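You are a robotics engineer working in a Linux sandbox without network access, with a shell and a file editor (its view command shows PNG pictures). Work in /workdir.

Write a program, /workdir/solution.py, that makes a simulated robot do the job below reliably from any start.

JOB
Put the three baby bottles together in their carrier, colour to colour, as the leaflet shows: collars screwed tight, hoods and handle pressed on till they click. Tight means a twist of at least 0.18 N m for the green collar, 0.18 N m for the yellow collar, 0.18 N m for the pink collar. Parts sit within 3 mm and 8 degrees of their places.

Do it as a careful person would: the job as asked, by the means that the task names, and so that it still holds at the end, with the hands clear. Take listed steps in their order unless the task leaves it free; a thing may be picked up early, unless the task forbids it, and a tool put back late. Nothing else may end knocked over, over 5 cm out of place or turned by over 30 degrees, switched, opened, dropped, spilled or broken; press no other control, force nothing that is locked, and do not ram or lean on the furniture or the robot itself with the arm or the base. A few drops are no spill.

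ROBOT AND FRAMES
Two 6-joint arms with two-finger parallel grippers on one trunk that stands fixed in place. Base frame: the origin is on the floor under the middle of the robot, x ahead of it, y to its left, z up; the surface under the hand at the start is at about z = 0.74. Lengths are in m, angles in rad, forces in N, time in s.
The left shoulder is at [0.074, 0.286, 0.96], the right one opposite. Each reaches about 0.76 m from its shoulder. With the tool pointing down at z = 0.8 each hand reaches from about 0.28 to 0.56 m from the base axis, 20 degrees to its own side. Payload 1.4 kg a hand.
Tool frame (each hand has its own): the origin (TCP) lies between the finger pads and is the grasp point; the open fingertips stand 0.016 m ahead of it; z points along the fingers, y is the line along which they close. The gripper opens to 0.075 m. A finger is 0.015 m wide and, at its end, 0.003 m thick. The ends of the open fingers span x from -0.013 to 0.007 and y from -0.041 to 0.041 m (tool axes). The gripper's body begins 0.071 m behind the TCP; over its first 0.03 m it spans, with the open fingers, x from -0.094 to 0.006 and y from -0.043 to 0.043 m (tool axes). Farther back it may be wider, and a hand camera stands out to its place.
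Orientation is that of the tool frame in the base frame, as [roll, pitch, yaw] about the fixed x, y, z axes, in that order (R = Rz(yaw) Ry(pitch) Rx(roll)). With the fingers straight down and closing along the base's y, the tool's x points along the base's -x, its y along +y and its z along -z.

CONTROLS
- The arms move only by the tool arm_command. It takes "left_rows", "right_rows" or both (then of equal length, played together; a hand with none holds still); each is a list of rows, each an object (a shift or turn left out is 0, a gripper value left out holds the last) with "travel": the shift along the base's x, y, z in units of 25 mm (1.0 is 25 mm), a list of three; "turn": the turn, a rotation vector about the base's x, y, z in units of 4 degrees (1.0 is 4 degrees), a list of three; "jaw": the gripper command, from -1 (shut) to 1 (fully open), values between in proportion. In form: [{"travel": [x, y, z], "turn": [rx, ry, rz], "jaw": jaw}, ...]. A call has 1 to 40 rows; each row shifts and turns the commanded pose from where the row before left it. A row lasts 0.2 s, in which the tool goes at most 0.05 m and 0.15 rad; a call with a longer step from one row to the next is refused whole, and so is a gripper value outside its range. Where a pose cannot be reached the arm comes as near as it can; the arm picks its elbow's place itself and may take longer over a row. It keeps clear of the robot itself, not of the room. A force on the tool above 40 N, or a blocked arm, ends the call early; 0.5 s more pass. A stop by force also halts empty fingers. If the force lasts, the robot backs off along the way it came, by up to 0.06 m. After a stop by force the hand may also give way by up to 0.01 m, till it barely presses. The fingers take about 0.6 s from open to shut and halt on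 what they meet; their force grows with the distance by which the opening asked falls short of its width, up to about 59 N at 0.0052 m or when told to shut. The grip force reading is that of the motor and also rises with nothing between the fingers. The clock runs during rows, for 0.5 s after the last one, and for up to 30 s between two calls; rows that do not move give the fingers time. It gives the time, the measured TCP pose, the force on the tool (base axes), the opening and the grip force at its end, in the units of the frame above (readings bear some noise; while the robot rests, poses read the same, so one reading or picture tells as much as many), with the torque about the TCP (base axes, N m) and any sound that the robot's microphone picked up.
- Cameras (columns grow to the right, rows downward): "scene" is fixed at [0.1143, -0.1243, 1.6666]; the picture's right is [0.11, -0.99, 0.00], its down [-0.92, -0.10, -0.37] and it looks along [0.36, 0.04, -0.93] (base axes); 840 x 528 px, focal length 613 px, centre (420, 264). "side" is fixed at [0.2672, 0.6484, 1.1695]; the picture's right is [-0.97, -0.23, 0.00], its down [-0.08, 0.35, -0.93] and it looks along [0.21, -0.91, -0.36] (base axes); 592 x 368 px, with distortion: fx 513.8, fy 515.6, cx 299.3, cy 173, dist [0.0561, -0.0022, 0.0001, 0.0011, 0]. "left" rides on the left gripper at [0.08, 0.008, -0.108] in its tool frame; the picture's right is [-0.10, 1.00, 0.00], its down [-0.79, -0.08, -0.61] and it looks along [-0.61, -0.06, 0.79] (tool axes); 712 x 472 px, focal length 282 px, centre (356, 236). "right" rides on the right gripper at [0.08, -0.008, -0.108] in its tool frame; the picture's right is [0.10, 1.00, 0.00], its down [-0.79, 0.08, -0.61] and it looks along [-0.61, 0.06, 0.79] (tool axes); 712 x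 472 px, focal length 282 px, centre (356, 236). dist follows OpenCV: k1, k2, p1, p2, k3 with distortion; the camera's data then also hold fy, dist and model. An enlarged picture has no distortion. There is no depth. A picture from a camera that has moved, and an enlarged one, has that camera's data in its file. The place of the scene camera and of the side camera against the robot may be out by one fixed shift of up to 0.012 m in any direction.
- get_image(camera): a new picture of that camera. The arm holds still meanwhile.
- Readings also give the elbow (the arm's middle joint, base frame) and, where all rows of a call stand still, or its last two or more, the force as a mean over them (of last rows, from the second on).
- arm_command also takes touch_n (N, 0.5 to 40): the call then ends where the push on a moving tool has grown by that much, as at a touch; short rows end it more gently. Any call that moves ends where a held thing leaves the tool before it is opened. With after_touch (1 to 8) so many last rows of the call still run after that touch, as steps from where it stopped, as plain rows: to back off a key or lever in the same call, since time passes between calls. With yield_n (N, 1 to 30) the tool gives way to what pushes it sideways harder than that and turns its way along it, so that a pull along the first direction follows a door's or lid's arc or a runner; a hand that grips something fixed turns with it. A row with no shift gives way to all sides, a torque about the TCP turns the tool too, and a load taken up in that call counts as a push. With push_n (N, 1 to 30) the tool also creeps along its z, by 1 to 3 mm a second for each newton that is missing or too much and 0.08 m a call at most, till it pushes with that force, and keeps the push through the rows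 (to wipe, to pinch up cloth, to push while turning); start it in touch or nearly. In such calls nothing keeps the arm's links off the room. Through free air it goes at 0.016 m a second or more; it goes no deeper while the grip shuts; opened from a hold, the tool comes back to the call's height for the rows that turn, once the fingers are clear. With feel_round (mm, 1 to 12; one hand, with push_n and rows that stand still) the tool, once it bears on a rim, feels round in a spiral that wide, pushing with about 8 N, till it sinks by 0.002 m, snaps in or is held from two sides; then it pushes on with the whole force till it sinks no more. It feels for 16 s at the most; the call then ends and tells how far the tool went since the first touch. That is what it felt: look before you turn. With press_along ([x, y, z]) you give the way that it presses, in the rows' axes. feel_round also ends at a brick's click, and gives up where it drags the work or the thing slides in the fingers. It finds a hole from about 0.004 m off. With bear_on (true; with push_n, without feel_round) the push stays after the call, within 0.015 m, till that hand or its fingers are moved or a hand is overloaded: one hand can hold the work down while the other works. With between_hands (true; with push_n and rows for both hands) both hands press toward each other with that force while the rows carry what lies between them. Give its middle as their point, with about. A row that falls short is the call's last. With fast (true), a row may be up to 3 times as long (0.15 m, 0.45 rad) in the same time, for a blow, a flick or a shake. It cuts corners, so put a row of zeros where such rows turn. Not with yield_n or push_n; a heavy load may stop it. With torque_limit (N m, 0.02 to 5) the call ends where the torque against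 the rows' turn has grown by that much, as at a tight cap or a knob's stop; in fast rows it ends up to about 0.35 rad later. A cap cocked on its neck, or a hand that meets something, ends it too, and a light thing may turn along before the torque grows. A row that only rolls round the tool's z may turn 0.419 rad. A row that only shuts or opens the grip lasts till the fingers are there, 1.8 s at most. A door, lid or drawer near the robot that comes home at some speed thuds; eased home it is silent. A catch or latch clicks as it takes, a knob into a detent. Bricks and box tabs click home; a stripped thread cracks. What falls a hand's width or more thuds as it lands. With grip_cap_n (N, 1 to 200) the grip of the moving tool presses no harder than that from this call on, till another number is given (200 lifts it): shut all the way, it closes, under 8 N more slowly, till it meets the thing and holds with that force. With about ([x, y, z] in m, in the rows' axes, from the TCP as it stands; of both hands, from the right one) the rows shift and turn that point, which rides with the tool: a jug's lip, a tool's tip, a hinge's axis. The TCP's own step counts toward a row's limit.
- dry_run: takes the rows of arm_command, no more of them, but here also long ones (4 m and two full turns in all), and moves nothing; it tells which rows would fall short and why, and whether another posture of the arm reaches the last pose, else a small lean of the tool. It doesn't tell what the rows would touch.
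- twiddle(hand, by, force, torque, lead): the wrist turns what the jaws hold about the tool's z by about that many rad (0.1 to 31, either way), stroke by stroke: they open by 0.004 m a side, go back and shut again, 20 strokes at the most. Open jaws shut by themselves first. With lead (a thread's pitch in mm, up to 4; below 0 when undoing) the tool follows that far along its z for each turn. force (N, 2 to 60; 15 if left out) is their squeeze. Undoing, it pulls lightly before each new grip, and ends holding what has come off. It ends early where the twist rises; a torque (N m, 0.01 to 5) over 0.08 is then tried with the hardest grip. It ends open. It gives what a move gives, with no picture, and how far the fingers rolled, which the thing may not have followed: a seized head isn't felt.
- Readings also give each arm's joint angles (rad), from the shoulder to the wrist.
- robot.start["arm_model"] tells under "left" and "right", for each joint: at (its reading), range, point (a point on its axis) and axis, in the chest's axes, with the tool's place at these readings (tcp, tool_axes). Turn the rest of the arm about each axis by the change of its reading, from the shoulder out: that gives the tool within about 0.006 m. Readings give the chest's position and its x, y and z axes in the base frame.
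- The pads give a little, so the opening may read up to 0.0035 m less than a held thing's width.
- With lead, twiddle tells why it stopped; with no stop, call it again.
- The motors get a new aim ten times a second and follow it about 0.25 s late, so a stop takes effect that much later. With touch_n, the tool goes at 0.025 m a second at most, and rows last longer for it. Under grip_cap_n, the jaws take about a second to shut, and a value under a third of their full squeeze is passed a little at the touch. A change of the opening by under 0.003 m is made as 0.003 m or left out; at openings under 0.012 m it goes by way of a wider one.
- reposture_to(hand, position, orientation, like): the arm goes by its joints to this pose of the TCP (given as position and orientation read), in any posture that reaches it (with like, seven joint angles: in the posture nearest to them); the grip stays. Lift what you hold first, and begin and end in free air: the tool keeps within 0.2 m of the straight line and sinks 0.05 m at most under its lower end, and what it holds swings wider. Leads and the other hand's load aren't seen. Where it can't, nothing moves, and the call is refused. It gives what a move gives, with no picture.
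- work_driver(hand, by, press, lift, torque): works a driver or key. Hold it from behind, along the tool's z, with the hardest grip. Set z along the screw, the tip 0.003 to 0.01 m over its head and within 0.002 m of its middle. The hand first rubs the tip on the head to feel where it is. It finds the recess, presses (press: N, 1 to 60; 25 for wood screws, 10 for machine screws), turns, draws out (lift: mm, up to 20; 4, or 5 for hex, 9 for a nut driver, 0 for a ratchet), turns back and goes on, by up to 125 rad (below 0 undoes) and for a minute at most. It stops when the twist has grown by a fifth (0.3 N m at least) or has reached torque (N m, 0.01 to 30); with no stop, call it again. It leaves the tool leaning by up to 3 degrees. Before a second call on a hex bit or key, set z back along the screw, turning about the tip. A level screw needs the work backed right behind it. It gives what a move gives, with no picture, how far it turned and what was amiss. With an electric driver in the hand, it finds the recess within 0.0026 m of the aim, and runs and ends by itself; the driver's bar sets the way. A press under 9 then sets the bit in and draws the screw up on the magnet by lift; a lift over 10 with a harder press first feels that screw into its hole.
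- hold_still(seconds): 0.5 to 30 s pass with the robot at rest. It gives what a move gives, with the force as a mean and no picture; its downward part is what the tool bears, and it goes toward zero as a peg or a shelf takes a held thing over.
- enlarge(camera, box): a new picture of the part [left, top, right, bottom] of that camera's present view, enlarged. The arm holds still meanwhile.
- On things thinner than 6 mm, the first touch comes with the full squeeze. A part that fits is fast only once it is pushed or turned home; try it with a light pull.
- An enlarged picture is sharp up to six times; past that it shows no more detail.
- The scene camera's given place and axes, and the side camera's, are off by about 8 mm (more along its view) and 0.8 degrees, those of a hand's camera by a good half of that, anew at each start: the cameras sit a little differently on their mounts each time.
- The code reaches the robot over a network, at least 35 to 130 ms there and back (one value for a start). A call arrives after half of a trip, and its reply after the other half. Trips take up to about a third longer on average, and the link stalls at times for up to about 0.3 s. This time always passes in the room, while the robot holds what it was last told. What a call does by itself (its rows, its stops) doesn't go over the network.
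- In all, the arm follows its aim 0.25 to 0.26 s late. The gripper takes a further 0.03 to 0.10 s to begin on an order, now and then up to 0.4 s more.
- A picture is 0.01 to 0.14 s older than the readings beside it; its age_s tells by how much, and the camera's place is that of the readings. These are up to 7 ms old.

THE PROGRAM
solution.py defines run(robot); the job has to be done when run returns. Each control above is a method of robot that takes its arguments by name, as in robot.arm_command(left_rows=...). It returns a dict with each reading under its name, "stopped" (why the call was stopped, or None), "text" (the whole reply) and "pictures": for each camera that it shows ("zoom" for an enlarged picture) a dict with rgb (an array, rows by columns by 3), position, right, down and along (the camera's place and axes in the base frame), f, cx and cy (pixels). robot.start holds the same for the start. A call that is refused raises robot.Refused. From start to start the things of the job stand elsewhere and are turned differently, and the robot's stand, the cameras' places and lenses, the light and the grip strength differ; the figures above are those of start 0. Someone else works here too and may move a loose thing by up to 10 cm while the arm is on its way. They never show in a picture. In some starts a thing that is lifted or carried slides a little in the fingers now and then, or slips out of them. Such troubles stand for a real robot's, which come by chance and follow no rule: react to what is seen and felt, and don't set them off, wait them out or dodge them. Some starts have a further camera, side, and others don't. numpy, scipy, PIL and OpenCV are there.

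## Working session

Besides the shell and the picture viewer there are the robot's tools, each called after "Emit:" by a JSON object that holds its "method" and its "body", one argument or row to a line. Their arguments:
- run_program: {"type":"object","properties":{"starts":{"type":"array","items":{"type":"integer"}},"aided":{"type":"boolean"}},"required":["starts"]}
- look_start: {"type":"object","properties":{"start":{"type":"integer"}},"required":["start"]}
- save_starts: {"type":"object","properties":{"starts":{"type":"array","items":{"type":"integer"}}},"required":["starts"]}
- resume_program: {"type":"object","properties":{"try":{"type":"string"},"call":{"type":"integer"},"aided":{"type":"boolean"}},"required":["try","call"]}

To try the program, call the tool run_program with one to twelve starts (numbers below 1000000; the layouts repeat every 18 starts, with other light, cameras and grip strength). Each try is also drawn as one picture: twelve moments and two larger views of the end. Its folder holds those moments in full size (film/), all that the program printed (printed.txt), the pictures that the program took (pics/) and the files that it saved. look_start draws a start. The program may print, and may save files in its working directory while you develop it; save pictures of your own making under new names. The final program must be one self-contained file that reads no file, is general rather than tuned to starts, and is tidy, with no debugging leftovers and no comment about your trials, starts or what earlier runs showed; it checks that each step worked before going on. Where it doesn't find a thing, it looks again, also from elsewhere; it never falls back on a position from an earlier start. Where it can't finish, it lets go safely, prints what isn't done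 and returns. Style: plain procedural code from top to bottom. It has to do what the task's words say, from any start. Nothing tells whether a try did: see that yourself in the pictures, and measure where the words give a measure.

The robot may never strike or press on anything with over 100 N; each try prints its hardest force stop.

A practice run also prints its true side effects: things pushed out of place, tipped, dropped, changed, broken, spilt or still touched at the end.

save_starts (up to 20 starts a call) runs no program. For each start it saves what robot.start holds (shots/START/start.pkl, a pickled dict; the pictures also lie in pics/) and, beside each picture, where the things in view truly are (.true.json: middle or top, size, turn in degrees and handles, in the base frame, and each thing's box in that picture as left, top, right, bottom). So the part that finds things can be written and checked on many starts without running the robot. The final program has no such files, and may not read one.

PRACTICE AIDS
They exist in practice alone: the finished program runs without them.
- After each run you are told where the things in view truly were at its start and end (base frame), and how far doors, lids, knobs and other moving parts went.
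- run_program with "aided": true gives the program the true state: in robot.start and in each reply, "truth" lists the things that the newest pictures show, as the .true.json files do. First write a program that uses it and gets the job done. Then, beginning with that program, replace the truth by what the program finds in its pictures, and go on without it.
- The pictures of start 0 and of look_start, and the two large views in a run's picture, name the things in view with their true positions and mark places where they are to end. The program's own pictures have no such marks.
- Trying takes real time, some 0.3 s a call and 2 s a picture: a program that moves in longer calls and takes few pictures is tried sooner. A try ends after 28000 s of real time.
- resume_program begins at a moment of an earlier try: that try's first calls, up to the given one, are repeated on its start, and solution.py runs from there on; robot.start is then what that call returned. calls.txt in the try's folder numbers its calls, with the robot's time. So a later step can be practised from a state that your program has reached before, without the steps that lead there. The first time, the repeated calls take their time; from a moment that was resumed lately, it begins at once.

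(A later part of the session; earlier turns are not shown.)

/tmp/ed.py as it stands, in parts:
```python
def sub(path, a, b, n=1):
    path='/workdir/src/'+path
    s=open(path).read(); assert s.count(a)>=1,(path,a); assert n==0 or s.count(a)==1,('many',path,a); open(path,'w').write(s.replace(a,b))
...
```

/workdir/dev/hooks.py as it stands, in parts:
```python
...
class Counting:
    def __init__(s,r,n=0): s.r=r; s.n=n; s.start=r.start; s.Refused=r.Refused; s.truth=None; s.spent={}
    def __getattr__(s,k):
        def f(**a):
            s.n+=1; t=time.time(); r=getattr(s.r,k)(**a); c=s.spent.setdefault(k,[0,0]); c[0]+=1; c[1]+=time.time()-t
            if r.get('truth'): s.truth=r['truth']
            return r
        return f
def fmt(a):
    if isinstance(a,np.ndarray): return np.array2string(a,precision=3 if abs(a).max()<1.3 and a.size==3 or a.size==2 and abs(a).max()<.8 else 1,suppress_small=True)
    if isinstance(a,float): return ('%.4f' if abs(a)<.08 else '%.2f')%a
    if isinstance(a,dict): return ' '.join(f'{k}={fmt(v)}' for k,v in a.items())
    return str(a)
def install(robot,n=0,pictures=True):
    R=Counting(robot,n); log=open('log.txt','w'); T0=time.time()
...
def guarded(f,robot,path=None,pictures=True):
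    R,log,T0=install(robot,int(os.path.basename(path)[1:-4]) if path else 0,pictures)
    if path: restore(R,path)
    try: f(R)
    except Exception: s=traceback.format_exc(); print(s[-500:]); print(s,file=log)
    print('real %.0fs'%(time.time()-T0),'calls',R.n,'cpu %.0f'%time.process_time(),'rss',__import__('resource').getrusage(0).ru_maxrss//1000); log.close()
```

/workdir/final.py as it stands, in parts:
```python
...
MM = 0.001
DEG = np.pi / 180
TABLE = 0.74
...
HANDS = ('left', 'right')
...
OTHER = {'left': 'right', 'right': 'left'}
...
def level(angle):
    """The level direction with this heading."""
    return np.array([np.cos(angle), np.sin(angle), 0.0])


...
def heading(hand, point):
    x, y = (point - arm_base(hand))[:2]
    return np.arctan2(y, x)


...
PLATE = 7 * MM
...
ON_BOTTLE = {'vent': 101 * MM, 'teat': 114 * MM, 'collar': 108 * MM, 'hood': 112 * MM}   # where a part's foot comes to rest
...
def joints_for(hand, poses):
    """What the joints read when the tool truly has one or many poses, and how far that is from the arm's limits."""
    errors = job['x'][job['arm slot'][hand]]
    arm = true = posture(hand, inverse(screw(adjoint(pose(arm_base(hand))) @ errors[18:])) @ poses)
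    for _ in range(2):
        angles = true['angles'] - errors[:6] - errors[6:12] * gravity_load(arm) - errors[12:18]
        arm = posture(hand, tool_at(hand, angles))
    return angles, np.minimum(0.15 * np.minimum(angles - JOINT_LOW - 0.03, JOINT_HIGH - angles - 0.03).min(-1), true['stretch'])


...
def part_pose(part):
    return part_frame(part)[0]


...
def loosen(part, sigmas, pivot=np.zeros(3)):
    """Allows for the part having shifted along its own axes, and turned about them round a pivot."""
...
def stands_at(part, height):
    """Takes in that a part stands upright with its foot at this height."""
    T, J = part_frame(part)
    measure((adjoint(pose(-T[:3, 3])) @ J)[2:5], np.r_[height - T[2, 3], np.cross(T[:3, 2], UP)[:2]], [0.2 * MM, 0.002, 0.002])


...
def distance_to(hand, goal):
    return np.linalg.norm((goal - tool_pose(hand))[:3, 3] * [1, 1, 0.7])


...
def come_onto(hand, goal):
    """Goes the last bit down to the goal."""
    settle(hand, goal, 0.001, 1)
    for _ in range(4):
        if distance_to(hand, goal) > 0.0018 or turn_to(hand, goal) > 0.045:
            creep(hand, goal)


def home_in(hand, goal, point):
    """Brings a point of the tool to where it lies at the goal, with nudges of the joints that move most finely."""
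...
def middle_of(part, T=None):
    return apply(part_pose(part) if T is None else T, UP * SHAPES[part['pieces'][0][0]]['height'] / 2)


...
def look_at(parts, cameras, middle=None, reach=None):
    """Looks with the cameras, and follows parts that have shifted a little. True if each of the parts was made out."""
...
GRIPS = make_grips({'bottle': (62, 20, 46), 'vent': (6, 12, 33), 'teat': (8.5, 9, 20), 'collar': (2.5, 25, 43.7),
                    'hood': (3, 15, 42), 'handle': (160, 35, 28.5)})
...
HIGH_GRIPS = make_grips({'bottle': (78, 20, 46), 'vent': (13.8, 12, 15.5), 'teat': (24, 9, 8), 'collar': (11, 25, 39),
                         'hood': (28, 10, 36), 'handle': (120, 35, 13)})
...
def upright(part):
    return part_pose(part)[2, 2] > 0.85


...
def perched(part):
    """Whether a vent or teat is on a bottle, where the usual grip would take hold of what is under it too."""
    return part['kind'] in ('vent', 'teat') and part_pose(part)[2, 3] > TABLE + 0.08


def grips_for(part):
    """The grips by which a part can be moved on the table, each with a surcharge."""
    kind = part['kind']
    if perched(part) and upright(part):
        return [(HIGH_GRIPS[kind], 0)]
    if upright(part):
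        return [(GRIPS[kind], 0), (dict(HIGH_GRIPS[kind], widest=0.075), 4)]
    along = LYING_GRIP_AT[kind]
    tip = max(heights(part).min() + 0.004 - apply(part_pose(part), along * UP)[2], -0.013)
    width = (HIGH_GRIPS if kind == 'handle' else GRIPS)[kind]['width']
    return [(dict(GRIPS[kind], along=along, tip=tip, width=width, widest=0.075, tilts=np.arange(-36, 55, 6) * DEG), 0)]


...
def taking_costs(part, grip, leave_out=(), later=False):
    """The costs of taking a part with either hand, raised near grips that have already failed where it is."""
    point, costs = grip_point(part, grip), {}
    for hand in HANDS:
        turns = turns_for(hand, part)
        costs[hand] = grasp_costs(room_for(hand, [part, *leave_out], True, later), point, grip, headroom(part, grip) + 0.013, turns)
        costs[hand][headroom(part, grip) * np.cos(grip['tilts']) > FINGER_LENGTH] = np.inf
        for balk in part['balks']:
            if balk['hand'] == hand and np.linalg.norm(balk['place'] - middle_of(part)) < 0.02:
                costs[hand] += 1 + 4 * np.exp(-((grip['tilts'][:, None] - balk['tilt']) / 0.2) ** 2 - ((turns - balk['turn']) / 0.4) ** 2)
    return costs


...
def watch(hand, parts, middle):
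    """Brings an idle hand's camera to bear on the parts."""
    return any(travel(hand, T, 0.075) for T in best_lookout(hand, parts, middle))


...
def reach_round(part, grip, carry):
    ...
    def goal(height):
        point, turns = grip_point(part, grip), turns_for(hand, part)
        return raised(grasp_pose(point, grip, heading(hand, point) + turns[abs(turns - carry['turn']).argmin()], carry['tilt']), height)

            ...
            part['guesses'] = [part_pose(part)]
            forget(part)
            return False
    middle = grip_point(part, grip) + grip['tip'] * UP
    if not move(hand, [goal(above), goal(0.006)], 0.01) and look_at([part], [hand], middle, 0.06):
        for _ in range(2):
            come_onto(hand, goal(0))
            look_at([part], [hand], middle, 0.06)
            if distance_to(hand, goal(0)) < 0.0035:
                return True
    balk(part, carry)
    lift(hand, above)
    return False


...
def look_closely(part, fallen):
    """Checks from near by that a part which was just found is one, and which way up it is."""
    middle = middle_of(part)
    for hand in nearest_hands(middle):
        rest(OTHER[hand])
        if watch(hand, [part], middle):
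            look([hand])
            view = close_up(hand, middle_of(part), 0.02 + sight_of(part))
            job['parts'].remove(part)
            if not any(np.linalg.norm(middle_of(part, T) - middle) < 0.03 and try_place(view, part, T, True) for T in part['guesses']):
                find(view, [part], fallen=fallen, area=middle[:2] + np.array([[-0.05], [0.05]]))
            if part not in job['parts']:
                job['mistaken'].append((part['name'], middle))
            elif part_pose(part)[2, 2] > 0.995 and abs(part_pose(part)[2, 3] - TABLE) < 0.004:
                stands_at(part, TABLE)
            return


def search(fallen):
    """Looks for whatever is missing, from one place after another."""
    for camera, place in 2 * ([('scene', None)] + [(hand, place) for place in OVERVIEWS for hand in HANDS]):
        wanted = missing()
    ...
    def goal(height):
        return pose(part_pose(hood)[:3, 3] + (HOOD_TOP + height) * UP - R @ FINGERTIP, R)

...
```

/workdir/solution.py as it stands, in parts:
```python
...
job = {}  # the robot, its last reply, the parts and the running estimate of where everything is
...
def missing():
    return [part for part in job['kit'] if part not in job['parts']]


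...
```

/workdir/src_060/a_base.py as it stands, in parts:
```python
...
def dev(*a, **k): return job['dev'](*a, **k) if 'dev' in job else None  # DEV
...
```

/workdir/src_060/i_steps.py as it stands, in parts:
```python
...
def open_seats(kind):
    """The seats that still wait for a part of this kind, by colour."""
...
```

```bash
cd /workdir; cat src/a_base.py; cat dev/t_carry.py
```

```text
"""Assembles three baby bottles in their carrier with two arms and their cameras."""
import itertools

import cv2
import numpy as np
from scipy.linalg import expm
from scipy.spatial import ConvexHull, cKDTree
from scipy.spatial.transform import Rotation

MM = 0.001
DEG = np.pi / 180
TABLE = 0.74
UP = np.array([0.0, 0.0, 1.0])
HANDS = ('left', 'right')
SIDE = {'left': 1, 'right': -1}
OTHER = {'left': 'right', 'right': 'left'}

def dev(*a, **k): return job['dev'](*a, **k) if 'dev' in job else None  # DEV
job = {}  # the robot, its last reply, the parts and the running estimate of where everything is


# ---------------------------------------------------------------- geometry

def unit(v):
    return v / np.maximum(np.linalg.norm(v, axis=-1, keepdims=True), 1e-12)


def rot(vector):
    return Rotation.from_rotvec(vector).as_matrix()


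def rotvec(R):
    return Rotation.from_matrix(R).as_rotvec()


def skew(v):
    return np.array([[0, -v[2], v[1]], [v[2], 0, -v[0]], [-v[1], v[0], 0]])


def pose(p, R=np.eye(3)):
    T = np.eye(4)
    T[:3, :3], T[:3, 3] = R, p
    return T


def inverse(T):
    return pose(-T[:3, :3].T @ T[:3, 3], T[:3, :3].T)


def apply(T, points):
    return points @ T[:3, :3].T + T[:3, 3]


def spread(poses, points):
    """The points as each of many poses carries them."""
    return points @ poses[:, :3, :3].transpose(0, 2, 1) + poses[:, None, :3, 3]


def raised(T, height):
    return pose(UP * height) @ T


def level(angle):
    """The level direction with this heading."""
    return np.array([np.cos(angle), np.sin(angle), 0.0])


def turn_onto(a, b):
    """The shortest turn that takes the direction a to b."""
    axis = np.cross(a, b) + [1e-9, 0, 0]
    return rot(unit(axis) * np.arctan2(np.linalg.norm(axis), a @ b))


def turn_about(point, turn):
    R = rot(turn)
    return pose(point - R @ point, R)


def screw(twist):
    """The motion that a twist (shift, turn) makes."""
    M = np.zeros((4, 4))
    M[:3, :3], M[:3, 3] = skew(twist[3:]), twist[:3]
    return expm(M)


def adjoint(T):
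    """Carries twists from the frame T to the frame that T is given in."""
    A = np.zeros((6, 6))
    A[:3, :3] = A[3:, 3:] = T[:3, :3]
    A[:3, 3:] = skew(T[:3, 3]) @ T[:3, :3]
    return A


def leaning(yaw, tilt):
    """Tool axes with the fingers leaning from straight down towards the heading yaw."""
    return rot(UP * yaw) @ rot([0, -tilt, 0]) @ np.diag([-1.0, 1.0, -1.0])


def between(A, B, shares):
    """Poses on the straight way from A to B."""
    poses = np.tile(np.eye(4), (len(shares), 1, 1))
    poses[:, :3, 3] = A[:3, 3] + np.outer(shares, B[:3, 3] - A[:3, 3])
    poses[:, :3, :3] = rot(np.outer(shares, rotvec(B[:3, :3] @ A[:3, :3].T))) @ A[:3, :3]
    return poses


def line(A, B, shift, turn):
    """Poses from A (left out) to B in steps no longer than shift and turn."""
    size = max(np.linalg.norm(B[:3, 3] - A[:3, 3]) / shift, np.linalg.norm(rotvec(B[:3, :3] @ A[:3, :3].T)) / turn)
    count = int(size) + 1
    return between(A, B, np.arange(1, count + 1) / count)


# ---------------------------------------------------------------- the arms

UPPER_ARM, FOREARM, ELBOW_BEND = 0.264, 0.2522, 0.2402
JOINT_LOW = np.array([-2.5, -1.536, 0.24, -1.536, -1.536, -2.059])
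JOINT_HIGH = np.array([2.5, 2.059, 3.054, 1.536, 1.536, 2.059])


def arm_base(hand):
    return np.array([0.06, 0.3 * SIDE[hand], 0.96])


def heading(hand, point):
    x, y = (point - arm_base(hand))[:2]
    return np.arctan2(y, x)


def posture(hand, T):
    """Joint places, axes and angles for one or many tool poses, and how much farther the arm could stretch."""
    x, z, tcp = T[..., :3, 0], T[..., :3, 2], T[..., :3, 3]
    base = arm_base(hand) + 0 * tcp
    wrist = tcp - 0.1664 * z - 0.0438 * x
    out = unit((wrist - base) * [1, 1, 0])
    across = np.cross(UP, out)
    sideways = (z * across).sum(-1)
    ahead = unit(z - sideways[..., None] * across)
    under = np.cross(across, ahead)
    shoulder, knuckle = base + 0.02 * out, wrist - 0.074 * ahead
    span = knuckle - shoulder
    length = np.linalg.norm(span, axis=-1)
    bend = np.arccos(np.clip((length ** 2 - UPPER_ARM ** 2 - FOREARM ** 2) / (2 * UPPER_ARM * FOREARM), -1, 1))
    lean = np.arctan2((span * out).sum(-1), span[..., 2]) - np.arctan2(FOREARM * np.sin(bend), UPPER_ARM + FOREARM * np.cos(bend))
    elbow = shoulder + UPPER_ARM * (np.sin(lean)[..., None] * out + np.cos(lean)[..., None] * UP)
    pitch = np.arctan2(-ahead[..., 2], (ahead * out).sum(-1)) - (lean + bend + ELBOW_BEND - np.pi / 2)
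    roll = np.arctan2((np.cross(under, x) * z).sum(-1), (under * x).sum(-1))
    angles = np.stack([np.arctan2(out[..., 1], out[..., 0]), lean, bend + ELBOW_BEND, pitch, np.arcsin(sideways), roll], -1)
    return {'hand': hand, 'points': np.stack([base, shoulder, elbow, knuckle, wrist, wrist], -2), 'angles': angles,
            'stretch': UPPER_ARM + FOREARM - length, 'axes': np.stack([UP + 0 * tcp, across, across, across, -under, z], -2)}


def tool_at(hand, angles):
    """The tool pose for one or many sets of joint angles."""
    swing, lean, elbow, pitch, sideways, roll = np.moveaxis(angles, -1, 0)[..., None]
    out = np.cos(swing) * [1, 0, 0] + np.sin(swing) * [0, 1, 0]
    across = np.cos(swing) * [0, 1, 0] - np.sin(swing) * [1, 0, 0]
    upper, fore, ahead, under = (np.sin(slope) * out + np.cos(slope) * UP for slope in
                                 (lean, lean + elbow - ELBOW_BEND, lean + elbow + pitch, lean + elbow + pitch + np.pi / 2))
    z = np.cos(sideways) * ahead + np.sin(sideways) * across
    y = np.cos(sideways) * across - np.sin(sideways) * ahead
    x, y = np.cos(roll) * under + np.sin(roll) * y, np.cos(roll) * y - np.sin(roll) * under
    tcp = arm_base(hand) + 0.02 * out + UPPER_ARM * upper + FOREARM * fore + 0.074 * ahead + 0.1664 * z + 0.0438 * x
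    T = np.zeros(angles.shape[:-1] + (4, 4))
    T[..., :3, :], T[..., 3, 3] = np.stack([x, y, z, tcp], -1), 1
    return T


def within_limits(hand, angles):
    return tool_at(hand, np.clip(angles, JOINT_LOW + 0.01, JOINT_HIGH - 0.01))


def joint_twists(arm):
    return np.c_[np.cross(arm['points'], arm['axes']), arm['axes']]


def turned_by(arm, angles, T):
    """The tool pose T after each joint has turned on by the given angle."""
    before, after = tool_at(arm['hand'], np.array([arm['angles'], arm['angles'] + angles]))
    return after @ inverse(before) @ T


def gravity_load(arm):
    """Rough torque of the arm's own weight on each joint."""
    P, A = np.moveaxis(arm['points'], -2, 0), np.moveaxis(arm['axes'], -2, 0)
    masses = ((1.0, (P[1] + P[2]) / 2, 2), (1.0, (P[2] + P[3]) / 2, 3), (0.5, P[4], 4), (1.0, P[5] + 0.025 * A[5], 6))
    return sum((np.cross(centre - P, -9.8 * mass * UP) * A).sum(-1).T * (np.arange(6) < joints) for mass, centre, joints in masses)


def read_pose(hand):
    reply = job['reply']
    return pose(reply[hand + '_position'], Rotation.from_euler('xyz', reply[hand + '_orientation']).as_matrix())


def opening(hand):
    return job['reply'][hand + '_width']
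from sim import *
import pickle
setup(9)
for c in ('yellow','pink'):
    b=the('bottle',c); put_at(b,pose(seat_point(make_seat('bottle',the('carrier'),c))),np.zeros(6)); b['loose']=False
b=the('bottle','green'); g=GRIPS['bottle']; seat=make_seat('bottle',the('carrier'),'green')
carry=best_carry(taking_costs(b,g),placing_costs(seat,g)); print(carry)
h=carry['hand']; pt=grip_point(b,g); T=grasp_pose(pt,g,heading(h,pt)+carry['turn'],carry['tilt'])
setpose(h,reading_for(h,T),.046); pass_to(b,h); setpose(h,reading_for(h,raised(T,.03)),.046)
seat['yaw']=best_yaw(b,g,seat); goal=over_seat(b,seat,seat['clears']+.018); body=body_of(h)
way=route(h,goal,body); room=room_for(h); gap=survey_poses(room,way,body)[0]
A=posture(h,way); 
for T,gp,a,s in zip(way,gap,A['angles'],A['stretch']): print(T[:3,3].round(3),(T@job['mount'][h]['T'])[:3,3].round(3),'gap %.0f'%(gp*1e3),a.round(2),'%.0f'%(s*1e3))
```

```bash
cd /workdir; cat /tmp/ed.py; python3 - <<'E'
import sys; sys.path.insert(0,'/tmp')
from ed import *
sub('g_plan','''    if perched(part) and upright(part):
        return [(HIGH_GRIPS[kind], 0)]
''','''    if perched(part) and upright(part):
        stands_proud = kind == 'vent' and part_pose(part)[2, 3] > TABLE + PLATE + ON_BOTTLE[kind] + 0.004
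        return [(dict(GRIPS[kind], tip=7.8 * MM) if stands_proud else HIGH_GRIPS[kind], 0)]
''')
sub('g_plan','''    """The costs of taking a part with either hand, raised near grips that have already failed where it is."""''','''    """The costs of taking a part with either hand, raised where it leans towards a finger and near grips that have failed."""''')
sub('g_plan','''        for balk in part['balks']:
''','''        costs[hand] += [60 * (part_pose(part)[:3, 2] @ level(heading(hand, point) + turn + 90 * DEG)) ** 2 for turn in turns]
        for balk in part['balks']:
''')
sub('h_hands','''        for _ in range(2):
            come_onto(hand, goal(0))
''','''        for _ in range(3 if perched(part) else 2):
            come_onto(hand, goal(0))
            if perched(part):
                home_in(hand, goal(0), np.zeros(3))
''')
sub('h_hands','''            if distance_to(hand, goal(0)) < 0.0035:''','''            if distance_to(hand, goal(0)) < (0.0018 if perched(part) else 0.0035):''')
sub('i_steps','''                stands_at(part, TABLE)
            return
''','''                stands_at(part, TABLE)
            elif middle_of(part)[2] > TABLE + 0.09 and watch(OTHER[hand], [part], middle_of(part)):
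                loosen(part, [0.002] * 3 + [0.05, 0.05, 0])
                look_at([part], HANDS, middle_of(part), 0.05)
                dev('closely 2', part_pose(part)[:3, 3], part_pose(part)[:3, 2], part['fit'], truth=part)  # DEV
            return
''')
E
diff -r src src_060 | grep -v pyc | head -50
```

```text
def sub(path, a, b, n=1):
    path='/workdir/src/'+path
    s=open(path).read(); assert s.count(a)>=1,(path,a); assert n==0 or s.count(a)==1,('many',path,a); open(path,'w').write(s.replace(a,b))
def swap(path, name, new):
    """replace top-level def"""
    import re
    path='/workdir/src/'+path
    s=open(path).read(); m=re.search(r'^def '+name+r'\(.*?(?=^\S|\Z)',s.replace('def '+name+'(','def '+name+'(',1),re.S|re.M)
    i=s.index('def '+name+'('); assert i==0 or s[i-1]=='\n'
    m=re.search(r'\n\n\n(?=\S)',s[i:]); j=i+m.start() if m else len(s.rstrip('\n'))
    open(path,'w').write(s[:i]+new.strip('\n')+s[j:] if new else s[:i]+s[j+3:])Traceback (most recent call last):
  File "<stdin>", line 3, in <module>
  File "/tmp/ed.py", line 3, in sub
    s=open(path).read(); assert s.count(a)>=1,(path,a); assert n==0 or s.count(a)==1,('many',path,a); open(path,'w').write(s.replace(a,b))
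      ~~~~^^^^^^
FileNotFoundError: [Errno 2] No such file or directory: '/workdir/src/g_plan'
```

```bash
cd /workdir; cat src/c_estimate.py | sed -n 1,200p
```

```text
from b_shapes import *
# ---------------------------------------------------------------- the running estimate
# One Kalman filter holds the errors of both arms, of the cameras' mounts and of every part's pose.

JITTER = np.array([4, 3, 3, 4, 4, 4]) * 1e-3
ARM_ERRORS = np.r_[0.015, 0.012, 0.015, 0.08, 0.035, 0.09,   # joint offsets
                   0, 0.001, 0.002, 0.006, 0.012, 0,         # sag for each N m of load
                   JITTER,                                   # play, which changes as a joint moves
                   0.03, 0.006, 0.006, 0.008, 0.01, 0]       # place and lean of the arm's base
USUAL_SAG = np.array([0, 0, 0, 0.011, 0.025, 0])
MOUNT_ERRORS = {'scene': [0.008, 0.008, 0.014, 0.012, 0.012, 0.012], 'left': [0.004, 0.004, 0.006, 0.005, 0.005, 0.005]}
MOUNT_ERRORS['right'] = MOUNT_ERRORS['left']

# a finger in mm: tool x, distance from its inner face, tool z
FINGER_OUTSIDE = np.array([(6.5, 0, 16.5), (6.5, 2.7, 16.5), (6.5, 7.5, -10.4), (6.5, 20.8, -42)]) * MM
FINGER_INSIDE = np.array([(-4.6, 0, 16), (-13, 0, 8), (-26, 0.5, -8), (-40, 1.9, -20)]) * MM
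# its cross-sections: tool z, x of the back edge, thickness
FINGER_SLICES = np.array([(16.5, -5, 2.7), (8, -13, 4.3), (-10.4, -29, 7.5), (-48, -80, 23.5), (-62, -94, 23.5)]) * MM


def new_slot(sigmas):
    """Adds unknowns to the estimate and gives their place in it."""
    size, count = len(job['x']), len(sigmas)
    job['x'], job['P'] = np.pad(job['x'], (0, count)), np.pad(job['P'], (0, count))
    job['P'][size:, size:] = np.diag(np.square(sigmas))
    return slice(size, size + count)


def camera_pose(picture):
    axes = np.array([picture['right'], picture['down'], picture['along']]).T
    return pose(picture['position'], Rotation.from_matrix(axes).as_matrix())


def start_estimate():
    job.update(x=np.zeros(0), P=np.zeros((0, 0)), parts=[], mount={})
    job['arm slot'] = {hand: new_slot(ARM_ERRORS) for hand in HANDS}
    job['mount slot'] = {camera: new_slot(sigmas) for camera, sigmas in MOUNT_ERRORS.items()}
    for hand in HANDS:
        job['x'][job['arm slot'][hand]][6:12] = USUAL_SAG
        ahead = pose(arm_base(hand) + [0.33, 0, -0.06], leaning(0, 0))   # here the errors all but cancel at the fingertips
        T, J = hand_frame(hand, ahead)
        measure((adjoint(pose(-T[:3, 3])) @ J)[:3], (ahead - T)[:3, 3], [0.003] * 3)
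    for camera in MOUNT_ERRORS:
        picture = job['robot'].get_image(camera=camera)['pictures'][camera]
        carrier = read_pose(camera) if camera in HANDS else np.eye(4)
        job['mount'][camera] = {'T': inverse(carrier) @ camera_pose(picture), 'f': picture['f'], 'whites': [white_of(picture['rgb'])],
                                'centre': np.array([picture['cx'], picture['cy']]), 'size': np.array(picture['rgb'].shape[1::-1])}


def hand_frame(hand, reading=None):
    """The true tool pose for a reading, and how it depends on the unknowns. With no hand, the base frame."""
    J = np.zeros((6, len(job['x'])))
    if hand not in HANDS:
        return np.eye(4), J
    reading = read_pose(hand) if reading is None else reading
    arm, slot = posture(hand, reading), job['arm slot'][hand]
    joints = np.c_[np.eye(6), np.diag(gravity_load(arm)), np.eye(6)]
    base = adjoint(pose(arm_base(hand)))
    errors = job['x'][slot]
    J[:, slot] = np.c_[joint_twists(arm).T @ joints, base]
    return screw(base @ errors[18:]) @ turned_by(arm, joints @ errors[:18], reading), J


def tool_pose(hand):
    return hand_frame(hand)[0]


def joints_for(hand, poses):
    """What the joints read when the tool truly has one or many poses, and how far that is from the arm's limits."""
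    errors = job['x'][job['arm slot'][hand]]
    arm = true = posture(hand, inverse(screw(adjoint(pose(arm_base(hand))) @ errors[18:])) @ poses)
    for _ in range(2):
        angles = true['angles'] - errors[:6] - errors[6:12] * gravity_load(arm) - errors[12:18]
        arm = posture(hand, tool_at(hand, angles))
    return angles, np.minimum(0.15 * np.minimum(angles - JOINT_LOW - 0.03, JOINT_HIGH - angles - 0.03).min(-1), true['stretch'])


def reading_for(hand, T):
    return within_limits(hand, joints_for(hand, T)[0])


def reach_slack(hand, poses):
    return joints_for(hand, poses)[1]


def all_frames():
    return {holder: hand_frame(holder) for holder in HANDS + (None,)}


def riding(frame, local, slot):
    """Pose and dependence on the unknowns of something that rides on a frame."""
    T, J = frame[0] @ local @ screw(job['x'][slot]), frame[1].copy()
    J[:, slot] += adjoint(T)
    return T, J


def part_frame(part, frames=None):
    return riding(frames[part['holder']] if frames else hand_frame(part['holder']), part['local'], part['slot'])


def part_pose(part):
    return part_frame(part)[0]


def camera_frame(camera, frames=None):
    frame = frames[camera if camera in HANDS else None] if frames else hand_frame(camera)
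    return riding(frame, job['mount'][camera]['T'], job['mount slot'][camera])


def add_part(kind, colour, T, sigmas, holder=None):
    """A new part; its pieces are (shape, colour, foot in the part's frame)."""
    if kind == 'carrier':
        pieces = [('ring', tint, foot) for tint, foot in RING_AT.items()] + [('peg', 'white', PEG_AT)]
    else:
        pieces = [(kind, 'pale ' + colour if kind in ('bottle', 'hood') else colour, np.zeros(3))] if kind in SHAPES else []
    return {'slot': new_slot(sigmas), 'kind': kind, 'colour': colour, 'name': f'{colour} {kind}', 'pieces': pieces,
            'holder': holder, 'local': T, 'loose': True, 'seen': 0, 'fit': 0.0, 'guesses': [], 'balks': [], 'shifts': 0}


def riders(part):
    """The parts that go along when this one moves."""
    return [other for other in job['parts'] if part['kind'] == 'carrier' and not other['loose']]


def loosen(part, sigmas, pivot=np.zeros(3)):
    """Allows for the part having shifted along its own axes, and turned about them round a pivot."""
    change = np.zeros((len(job['x']), 6))
    change[part['slot']] = adjoint(pose(pivot)) * sigmas
    for rider in riders(part):
        change[rider['slot']] = adjoint(inverse(part_pose(rider)) @ part_pose(part)) @ change[part['slot']]
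    job['P'] += change @ change.T


def put_at(part, T, sigmas):
    """Forgets what was known of a part's pose and takes it to be at T."""
    slot = part['slot']
    job['x'][slot] = job['P'][slot] = job['P'][:, slot] = 0
    part.update(holder=None, local=T)
    loosen(part, sigmas)


def pass_to(part, holder):
    """From now on the part rides on this hand or, with None, stays where it is."""
    T, J = part_frame(part)
    carrier, carrier_J = hand_frame(holder)
    change = np.eye(len(job['x']))
    change[part['slot']] = adjoint(inverse(T)) @ (J - carrier_J)
    job['P'] = change @ job['P'] @ change.T
    job['x'][part['slot']] = 0
    part.update(holder=holder, local=inverse(carrier) @ T)


def measure(J, miss, sigmas):
    """Takes in that J times the unknowns' errors equals miss."""
    gain = np.linalg.solve(J @ job['P'] @ J.T + np.diag(np.square(sigmas)), J @ job['P']).T
    job['x'] = job['x'] + gain @ miss
    job['P'] = job['P'] - gain @ J @ job['P']
    job['P'] = (job['P'] + job['P'].T) / 2


def stands_at(part, height):
    """Takes in that a part stands upright with its foot at this height."""
    T, J = part_frame(part)
    measure((adjoint(pose(-T[:3, 3])) @ J)[2:5], np.r_[height - T[2, 3], np.cross(T[:3, 2], UP)[:2]], [0.2 * MM, 0.002, 0.002])


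def between_fingers(part):
    """Takes in that a held part's axis runs midway between the fingers."""
    T, J = riding(hand_frame(None), part['local'], part['slot'])
    points = T[:3, 3] + np.outer(np.array([-0.02, 0.02]) - T[:3, 3] @ T[:3, 2], T[:3, 2])
    measure(np.array([(adjoint(pose(-point)) @ J)[1] for point in points]), -points[:, 1], [MM, MM])


def play_of(hand):
    """The place of an arm's play in the estimate."""
    return job['arm slot'][hand].start + 12 + np.arange(6)


def joints_moved(hand, angles):
    """Forgets the play of each joint as far as it has turned."""
    kept, index = np.exp(-np.sqrt(abs(angles) / 0.3)), play_of(hand)
    job['x'][index] *= kept
    job['P'][index] *= kept[:, None]
    job['P'][:, index] *= kept
    job['P'][index, index] += JITTER ** 2 * (1 - kept ** 2)


# ---------------------------------------------------------------- fitting the estimate to a picture

def slab_corners(i):
    return np.array([(x, y, z) for z, back, thick in FINGER_SLICES[i:i + 2] for x in (back, 6.5 * MM) for y in (0, thick)])


FINGER_HULLS = [ConvexHull(slab_corners(i)).equations for i in range(len(FINGER_SLICES) - 1)]
PALM_HULL = ConvexHull([(x, y, z) for x in (-0.094, 0.009) for y in (-0.048, 0.048) for z in (-0.056, -0.1)]).equations


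def hull_covers(hull, points, eye):
    at_eye, at_point = hull[:, :3] @ eye + hull[:, 3] - 0.6 * MM, points @ hull[:, :3].T + hull[:, 3] - 0.6 * MM
    crossing = at_eye / np.where(abs(at_eye - at_point) < 1e-9, 1e-9, at_eye - at_point)
```

```bash
cd /workdir; python3 - <<'E'
import sys; sys.path.insert(0,'/tmp')
from ed import *
sub('g_plan.py','''    if perched(part) and upright(part):
        return [(HIGH_GRIPS[kind], 0)]
''','''    if perched(part) and upright(part):
        stands_proud = kind == 'vent' and part_pose(part)[2, 3] > TABLE + PLATE + ON_BOTTLE[kind] + 0.004
        return [(dict(GRIPS[kind], tip=7.8 * MM) if stands_proud else HIGH_GRIPS[kind], 0)]
''')
sub('g_plan.py','''    """The costs of taking a part with either hand, raised near grips that have already failed where it is."""''','''    """The costs of taking a part with either hand, raised where it leans towards a finger and near grips that have failed."""''')
sub('g_plan.py','''        for balk in part['balks']:
''','''        costs[hand] += [60 * (part_pose(part)[:3, 2] @ level(heading(hand, point) + turn + 90 * DEG)) ** 2 for turn in turns]
        for balk in part['balks']:
''')
sub('h_hands.py','''        for _ in range(2):
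            come_onto(hand, goal(0))
''','''        for tolerance in (0.0013, 0.0018, 0.0025) if perched(part) else (0.0035, 0.0035):
            come_onto(hand, goal(0))
            if perched(part):
                home_in(hand, goal(0), np.zeros(3))
''')
sub('h_hands.py','''            if distance_to(hand, goal(0)) < 0.0035:''','''            if distance_to(hand, goal(0)) < tolerance:''')
sub('i_steps.py','''                stands_at(part, TABLE)
            return
''','''                stands_at(part, TABLE)
            elif middle_of(part)[2] > TABLE + 0.09 and watch(OTHER[hand], [part], middle_of(part)):
                loosen(part, [0.002] * 3 + [0.05, 0.05, 0])
                look_at([part], HANDS, middle_of(part), 0.05)
                dev('closely 2', part_pose(part)[:3, 3], part_pose(part)[:3, 2], part['fit'], truth=part)  # DEV
            return
''')
s=open('dev/hooks.py').read()
s=s.replace("""            if r.get('truth'): s.truth=r['truth']
""","""            if r.get('truth'):
                s.truth=r['truth']
                for t in s.truth:
                    if 'carrier' in t['name'] and 'handle' not in t['name']:
                        p=np.r_[t['centre'][:2],t['yaw']*DEG*.1]
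                        if s.car is None or np.linalg.norm(p-s.car)>.0022:
                            s.car=p
                            if 'dev' in job and 'reply' in job: job['dev']('carrier TRUE',t['centre'],t['yaw'],k)
""").replace("s.truth=None; s.spent={}","s.truth=None; s.spent={}; s.car=None")
open('dev/hooks.py','w').write(s)
E
cat > stub_v.py <<'E'
import sys; sys.path.insert(0,'/workdir/dev')
import hooks, i_steps, h_hands, numpy as np
from i_steps import job, open_seats, dev
def run(robot):
    adv=i_steps.advance
    def advance():
        if not i_steps.missing() and not open_seats('bottle') and not open_seats('vent'): raise SystemExit
        return adv()
    i_steps.advance=advance
    lu=h_hands.line_up; n=[0]
    def line_up(part,grip,seat,tol):
        if part['kind']=='vent':
            n[0]+=1
            if n[0] in (1,3):
                a=np.random.default_rng(int(abs(robot.start['left_position'][0])*1e5)+n[0]).uniform(0,6.28); r=.0018 if n[0]==1 else .003
                dev('INJECT',a,r); seat=dict(seat,at=seat['at']+r*np.array([np.cos(a),np.sin(a),0]))
        return lu(part,grip,seat,tol)
    h_hands.line_up=line_up
    def f(R):
        try: i_steps.run(R)
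        except SystemExit: print('vents done')
    hooks.guarded(f,robot)
E
cp stub_v.py solution.py; diff -r src src_060 | grep -v pyc | head -50; cd dev; timeout 500 python3 sim.py 9 2>&1 | tail -5
```

```text
diff -r src/g_plan.py src_060/g_plan.py
121,122c121
<         stands_proud = kind == 'vent' and part_pose(part)[2, 3] > TABLE + PLATE + ON_BOTTLE[kind] + 0.004
<         return [(dict(GRIPS[kind], tip=7.8 * MM) if stands_proud else HIGH_GRIPS[kind], 0)]
---
>         return [(HIGH_GRIPS[kind], 0)]
177c176
<     """The costs of taking a part with either hand, raised where it leans towards a finger and near grips that have failed."""
---
>     """The costs of taking a part with either hand, raised near grips that have already failed where it is."""
183d181
<         costs[hand] += [60 * (part_pose(part)[:3, 2] @ level(heading(hand, point) + turn + 90 * DEG)) ** 2 for turn in turns]
diff -r src/h_hands.py src_060/h_hands.py
84c84
<         for tolerance in (0.0013, 0.0018, 0.0025) if perched(part) else (0.0035, 0.0035):
---
>         for _ in range(2):
86,87d85
<             if perched(part):
<                 home_in(hand, goal(0), np.zeros(3))
91c89
<             if distance_to(hand, goal(0)) < tolerance:
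---
>             if distance_to(hand, goal(0)) < 0.0035:
diff -r src/i_steps.py src_060/i_steps.py
54,57d53
<             elif middle_of(part)[2] > TABLE + 0.09 and watch(OTHER[hand], [part], middle_of(part)):
<                 loosen(part, [0.002] * 3 + [0.05, 0.05, 0])
<                 look_at([part], HANDS, middle_of(part), 0.05)
<                 dev('closely 2', part_pose(part)[:3, 3], part_pose(part)[:3, 2], part['fit'], truth=part)  # DEV
Making the blue vent easier to take.
Making the blue vent easier to take.
L9 SHIFT(amber teat [0.57 0.12] r45 tip8 c10.4 ->[0.4  0.02] lean0) SHIFT(blue vent [0.69 0.01] l51 tip14 c19.4 ->[ 0.38 -0.04] lean0) 42s
```

Emit:
{"method": "run_program", "body": {
  "starts": [3609,711,729,747,702,706,704,719,712,708],
  "aided": true
}}

```text
start 3609: the program ran to its end; ended at 1158 s after 751 calls; force stops 0; side effects: none; picture: runs/061_start3609/film.png
truly, at the start (base frame, m): bottle carrier middle [0.577, -0.041, 0.753], turned -89.0 degrees; green baby bottle middle [0.678, -0.091, 0.796], turned 72.0 degrees; vent insert middle [0.691, 0.011, 0.749], turned 72.0 degrees; bottle teat middle [0.471, 0.056, 0.758], turned -146.0 degrees; yellow baby bottle middle [0.348, -0.131, 0.796], turned -104.0 degrees; vent insert middle [0.552, -0.213, 0.749], turned 67.0 degrees; bottle teat middle [0.569, 0.118, 0.758], turned 165.0 degrees; pink baby bottle middle [0.406, 0.171, 0.796], turned 63.0 degrees; vent insert middle [0.326, -0.25, 0.749], turned -136.0 degrees; bottle teat middle [0.384, 0.081, 0.758], turned -65.0 degrees; green collar middle [0.473, -0.117, 0.749], turned -145.0 degrees; green hood middle [0.671, -0.258, 0.763], turned -82.0 degrees; yellow collar middle [0.319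, 0.019, 0.749], turned 178.0 degrees; yellow hood middle [0.598, -0.289, 0.763], turned -96.0 degrees; pink collar middle [0.464, -0.02, 0.749], turned -180.0 degrees; pink hood middle [0.437, -0.24, 0.763], turned 92.0 degrees
truly, at the end (base frame, m): bottle carrier middle [0.592, -0.038, 0.753], turned -96.0 degrees; green baby bottle middle [0.581, 0.039, 0.803], turned 27.0 degrees; vent insert middle [0.432, -0.115, 0.755], turned 81.0 degrees; bottle teat middle [0.471, 0.056, 0.758], turned -146.0 degrees; yellow baby bottle middle [0.572, -0.035, 0.803], turned -58.0 degrees; vent insert middle [0.552, -0.213, 0.749], turned 67.0 degrees; bottle teat middle [0.402, 0.019, 0.758], turned 65.0 degrees; pink baby bottle middle [0.394, -0.128, 0.764], turned -177.0 degrees; vent insert middle [0.326, -0.25, 0.749], turned -136.0 degrees; bottle teat middle [0.384, 0.081, 0.758], turned -65.0 degrees; green collar middle [0.474, -0.118, 0.749], turned -145.0 degrees; green hood middle [0.671, -0.258, 0.763], turned -82.0 degrees; yellow collar middle [0.319, 0.019, 0.749], turned 178.0 degrees; yellow hood middle [0.598, -0.289, 0.763], turned -96.0 degrees; pink collar middle [0.464, -0.02, 0.749], turned -180.0 degrees; pink hood middle [0.437, -0.24, 0.763], turned 92.0 degrees
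Making the blue vent easier to take.
c22 SHIFT amber teat [0.571 0.12  0.74 ] [-0.  0.  1.] cost=10.96 hand=left tilt=0.68 turn=1.05 0.0085 <shift c22>
c37 FORGET amber teat [0.401 0.021 0.744]
Looking for the amber teat.
Making the blue vent easier to take.
c45 SHIFT blue vent [0.691 0.017 0.74 ] [0. 0. 1.] cost=15.29 hand=left tilt=0.84 turn=-0.17 0.0060 <shift c45>
c69 FORGET blue vent [ 0.38  -0.04   0.741]
Looking for the blue vent.
c175 ASTRAY right [  1.7 -24.8  -6.6  -0.3 -11.6  -2.8]
c192 NOT OVER True 0.97 0.23
c201 NOT OVER True 0.94 0.20
c241 INJECT 2.54 0.0018
c255 ASKEW blue vent 1.2 6.3 17.8 0.95 TRUE [0.566, -0.112] z0.846 y-13.0 t19
Making the blue vent easier to take.
c263 SHIFT blue vent [ 0.567 -0.095  0.854] [ 0.158 -0.261  0.952] cost=13.29 hand=right tilt=0.63 turn=-0.87 0.0078 <shift c263>
c317 FORGET blue vent [ 0.387 -0.034  0.751]
Looking for the blue vent.
Making the blue vent easier to take.
c325 SHIFT blue vent [ 0.385 -0.007  0.756] [ 0.004  0.009 -1.   ] cost=23.99 hand=right tilt=0.73 turn=0.52 -0.0041 <shift c325>
c333 BALK blue vent right 0.0000 None
Making the blue vent easier to take.
c334 SHIFT blue vent [ 0.385 -0.008  0.757] [-0.005  0.001 -1.   ] cost=25.32 hand=left tilt=0.84 turn=-0.87 -0.0040 <shift c334>
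c354 FORGET blue vent [ 0.429 -0.069  0.79 ]
Looking for the blue vent.
c486 TROUBLE Traceback (most recent call last):
  File "/workdir/src/i_steps.py", line 513, in attempt
    step()
    ~~~~^^
  File "/workdir/src/i_steps.py", line 523, in assemble
    if not advance() and
Stopped: not found: blue vent
Looking for the blue vent.
c618 TROUBLE Traceback (most recent call last):
  File "/workdir/src/i_steps.py", line 513, in attempt
    step()
    ~~~~^^
  File "/workdir/src/i_steps.py", line 523, in assemble
    if not advance() and
Stopped: not found: blue vent
Looking for the blue vent.
c750 TROUBLE Traceback (most recent call last):
  File "/workdir/src/i_steps.py", line 513, in attempt
    step()
    ~~~~^^
  File "/workdir/src/i_steps.py", line 523, in assemble
    if not advance() and
Stopped: not found: blue vent
Not done: green vent, yellow vent, pink vent, green teat, yellow teat, pink teat, green collar, yellow collar, pink collar, green hood, yellow hood, pink hood, white handle, tightening the green collar, tightening the yellow collar, tightening the pink collar
real 1535s calls 751 cpu 343 rss 241

start 711: the program ran to its end; ended at 563 s after 377 calls; force stops 0; side effects: none; picture: runs/061_start711/film.png
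truly, at the start (base frame, m): bottle carrier middle [0.577, -0.041, 0.753], turned -89.0 degrees; green baby bottle middle [0.678, -0.091, 0.796], turned 72.0 degrees; vent insert middle [0.691, 0.011, 0.749], turned 72.0 degrees; bottle teat middle [0.471, 0.056, 0.758], turned -146.0 degrees; yellow baby bottle middle [0.348, -0.131, 0.796], turned -104.0 degrees; vent insert middle [0.552, -0.213, 0.749], turned 67.0 degrees; bottle teat middle [0.569, 0.118, 0.758], turned 165.0 degrees; pink baby bottle middle [0.406, 0.171, 0.796], turned 63.0 degrees; vent insert middle [0.326, -0.25, 0.749], turned -136.0 degrees; bottle teat middle [0.384, 0.081, 0.758], turned -65.0 degrees; green collar middle [0.473, -0.117, 0.749], turned -145.0 degrees; green hood middle [0.671, -0.258, 0.763], turned -82.0 degrees; yellow collar middle [0.319, 0.019, 0.749], turned 178.0 degrees; yellow hood middle [0.598, -0.289, 0.763], turned -96.0 degrees; pink collar middle [0.464, -0.02, 0.749], turned -180.0 degrees; pink hood middle [0.437, -0.24, 0.763], turned 92.0 degrees
truly, at the end (base frame, m): bottle carrier middle [0.577, -0.041, 0.753], turned -89.0 degrees; green baby bottle middle [0.556, 0.034, 0.803], turned 26.0 degrees; vent insert middle [0.558, -0.042, 0.857], turned -73.0 degrees; bottle teat middle [0.471, 0.056, 0.758], turned -146.0 degrees; yellow baby bottle middle [0.558, -0.042, 0.803], turned -62.0 degrees; vent insert middle [0.559, -0.118, 0.857], turned 95.0 degrees; bottle teat middle [0.422, -0.083, 0.758], turned 78.0 degrees; pink baby bottle middle [0.559, -0.117, 0.803], turned 30.0 degrees; vent insert middle [0.556, 0.034, 0.857], turned -72.0 degrees; bottle teat middle [0.384, 0.081, 0.758], turned -65.0 degrees; green collar middle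 [0.473, -0.117, 0.749], turned -145.0 degrees; green hood middle [0.671, -0.258, 0.763], turned -82.0 degrees; yellow collar middle [0.319, 0.019, 0.749], turned 178.0 degrees; yellow hood middle [0.598, -0.289, 0.763], turned -96.0 degrees; pink collar middle [0.464, -0.02, 0.749], turned -180.0 degrees; pink hood middle [0.437, -0.24, 0.763], turned 92.0 degrees
Making the blue vent easier to take.
c23 SHIFT amber teat [0.571 0.119 0.74 ] [-0.  0.  1.] cost=10.96 hand=left tilt=0.68 turn=1.05 0.0085 <shift c23>
c45 FORGET amber teat [ 0.423 -0.083  0.744]
Looking for the amber teat.
Making the blue vent easier to take.
c53 SHIFT blue vent [0.693 0.012 0.74 ] [0. 0. 1.] cost=15.05 hand=left tilt=0.84 turn=-0.17 0.0060 <shift c53>
c58 ASTRAY left [ 2.4  7.8 22.1 33.4 -9.   1.1]
c61 ASTRAY left [ -2.5 -15.1  16.2  14.   -1.6   5.1]
c85 FORGET blue vent [ 0.379 -0.02   0.743]
Looking for the blue vent.
c267 INJECT 0.52 0.0018
c353 INJECT 5.50 0.0030
vents done
real 653s calls 377 cpu 72 rss 248

start 729: the program ran to its end; ended at 613 s after 378 calls; force stops 0; side effects: none; picture: runs/061_start729/film.png
truly, at the start (base frame, m): bottle carrier middle [0.577, -0.041, 0.753], turned -89.0 degrees; green baby bottle middle [0.678, -0.091, 0.796], turned 72.0 degrees; vent insert middle [0.691, 0.011, 0.749], turned 72.0 degrees; bottle teat middle [0.471, 0.056, 0.758], turned -146.0 degrees; yellow baby bottle middle [0.348, -0.131, 0.796], turned -104.0 degrees; vent insert middle [0.552, -0.213, 0.749], turned 67.0 degrees; bottle teat middle [0.569, 0.118, 0.758], turned 165.0 degrees; pink baby bottle middle [0.406, 0.171, 0.796], turned 63.0 degrees; vent insert middle [0.326, -0.25, 0.749], turned -136.0 degrees; bottle teat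 middle [0.384, 0.081, 0.758], turned -65.0 degrees; green collar middle [0.473, -0.117, 0.749], turned -145.0 degrees; green hood middle [0.671, -0.258, 0.763], turned -82.0 degrees; yellow collar middle [0.319, 0.019, 0.749], turned 178.0 degrees; yellow hood middle [0.598, -0.289, 0.763], turned -96.0 degrees; pink collar middle [0.464, -0.02, 0.749], turned -180.0 degrees; pink hood middle [0.437, -0.24, 0.763], turned 92.0 degrees
truly, at the end (base frame, m): bottle carrier middle [0.592, -0.036, 0.753], turned -96.0 degrees; green baby bottle middle [0.581, 0.041, 0.803], turned 28.0 degrees; vent insert middle [0.402, 0.021, 0.749], turned -18.0 degrees; bottle teat middle [0.471, 0.056, 0.758], turned -146.0 degrees; yellow baby bottle middle [0.573, -0.034, 0.803], turned -51.0 degrees; vent insert middle [0.552, -0.213, 0.749], turned 67.0 degrees; bottle teat middle [0.423, -0.083, 0.758], turned 78.0 degrees; pink baby bottle middle [0.687, -0.184, 0.764], turned -45.0 degrees; vent insert middle [0.326, -0.25, 0.749], turned -136.0 degrees; bottle teat middle [0.384, 0.081, 0.758], turned -65.0 degrees; green collar middle [0.473, -0.117, 0.749], turned -145.0 degrees; green hood middle [0.672, -0.259, 0.763], turned -82.0 degrees; yellow collar middle [0.319, 0.019, 0.749], turned 178.0 degrees; yellow hood middle [0.598, -0.289, 0.763], turned -96.0 degrees; pink collar middle [0.464, -0.02, 0.749], turned -180.0 degrees; pink hood middle [0.437, -0.24, 0.763], turned 92.0 degrees

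c52 FORGET amber teat [ 0.422 -0.085  0.746]
Looking for the amber teat.
Making the blue vent easier to take.
c60 SHIFT blue vent [0.69  0.009 0.74 ] [0. 0. 1.] cost=15.31 hand=left tilt=0.84 turn=-0.17 0.0060 <shift c60>
c81 FORGET blue vent [ 0.379 -0.021  0.741]
Looking for the blue vent.
c177 ASTRAY right [  0.1 -21.5  -7.6  -2.6  -8.7  -1.5]
c237 INJECT 3.69 0.0018
c261 ASKEW blue vent 1.4 6.6 18.2 0.97 TRUE [0.565, -0.109] z0.848 y-62.0 t19
Making the blue vent easier to take.
c269 SHIFT blue vent [ 0.56  -0.114  0.854] [0.263 0.171 0.95 ] cost=10.46 hand=right tilt=0.52 turn=0.17 0.0078 <shift c269>
c293 FORGET blue vent [0.404 0.025 0.746]
Looking for the blue vent.
c321 NOT OVER True 0.96 0.0581
c330 NOT OVER True 0.95 0.0352
c339 NOT OVER True 0.96 0.0271
c351 FORGET blue vent [0.401 0.02  0.741]
c359 FORGET pink bottle [ 0.563 -0.112  0.747]
Looking for the blue vent.
Looking for the pink bottle.
Making the pink bottle easier to take.
c377 SHIFT pink bottle [ 0.642 -0.229  0.764] [ 0.717  0.697 -0.011] cost=inf None <shift c377>
c377 SWEEP pink bottle None <sweep c377>
c377 TROUBLE Traceback (most recent call last):
  File "/workdir/src/i_steps.py", line 513, in attempt
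    step()
    ~~~~^^
  File "/workdir/src/i_steps.py", line 523, in assemble
    if not advance() and
Stopped: the pink bottle is out of reach
Making the pink bottle easier to take.
c378 SHIFT pink bottle [ 0.642 -0.229  0.764] [ 0.717  0.697 -0.011] cost=inf None <shift c378>
c378 SWEEP pink bottle None <sweep c378>
c378 TROUBLE Traceback (most recent call last):
  File "/workdir/src/i_steps.py", line 513, in attempt
    step()
    ~~~~^^
  File "/workdir/src/i_steps.py", line 523, in assemble
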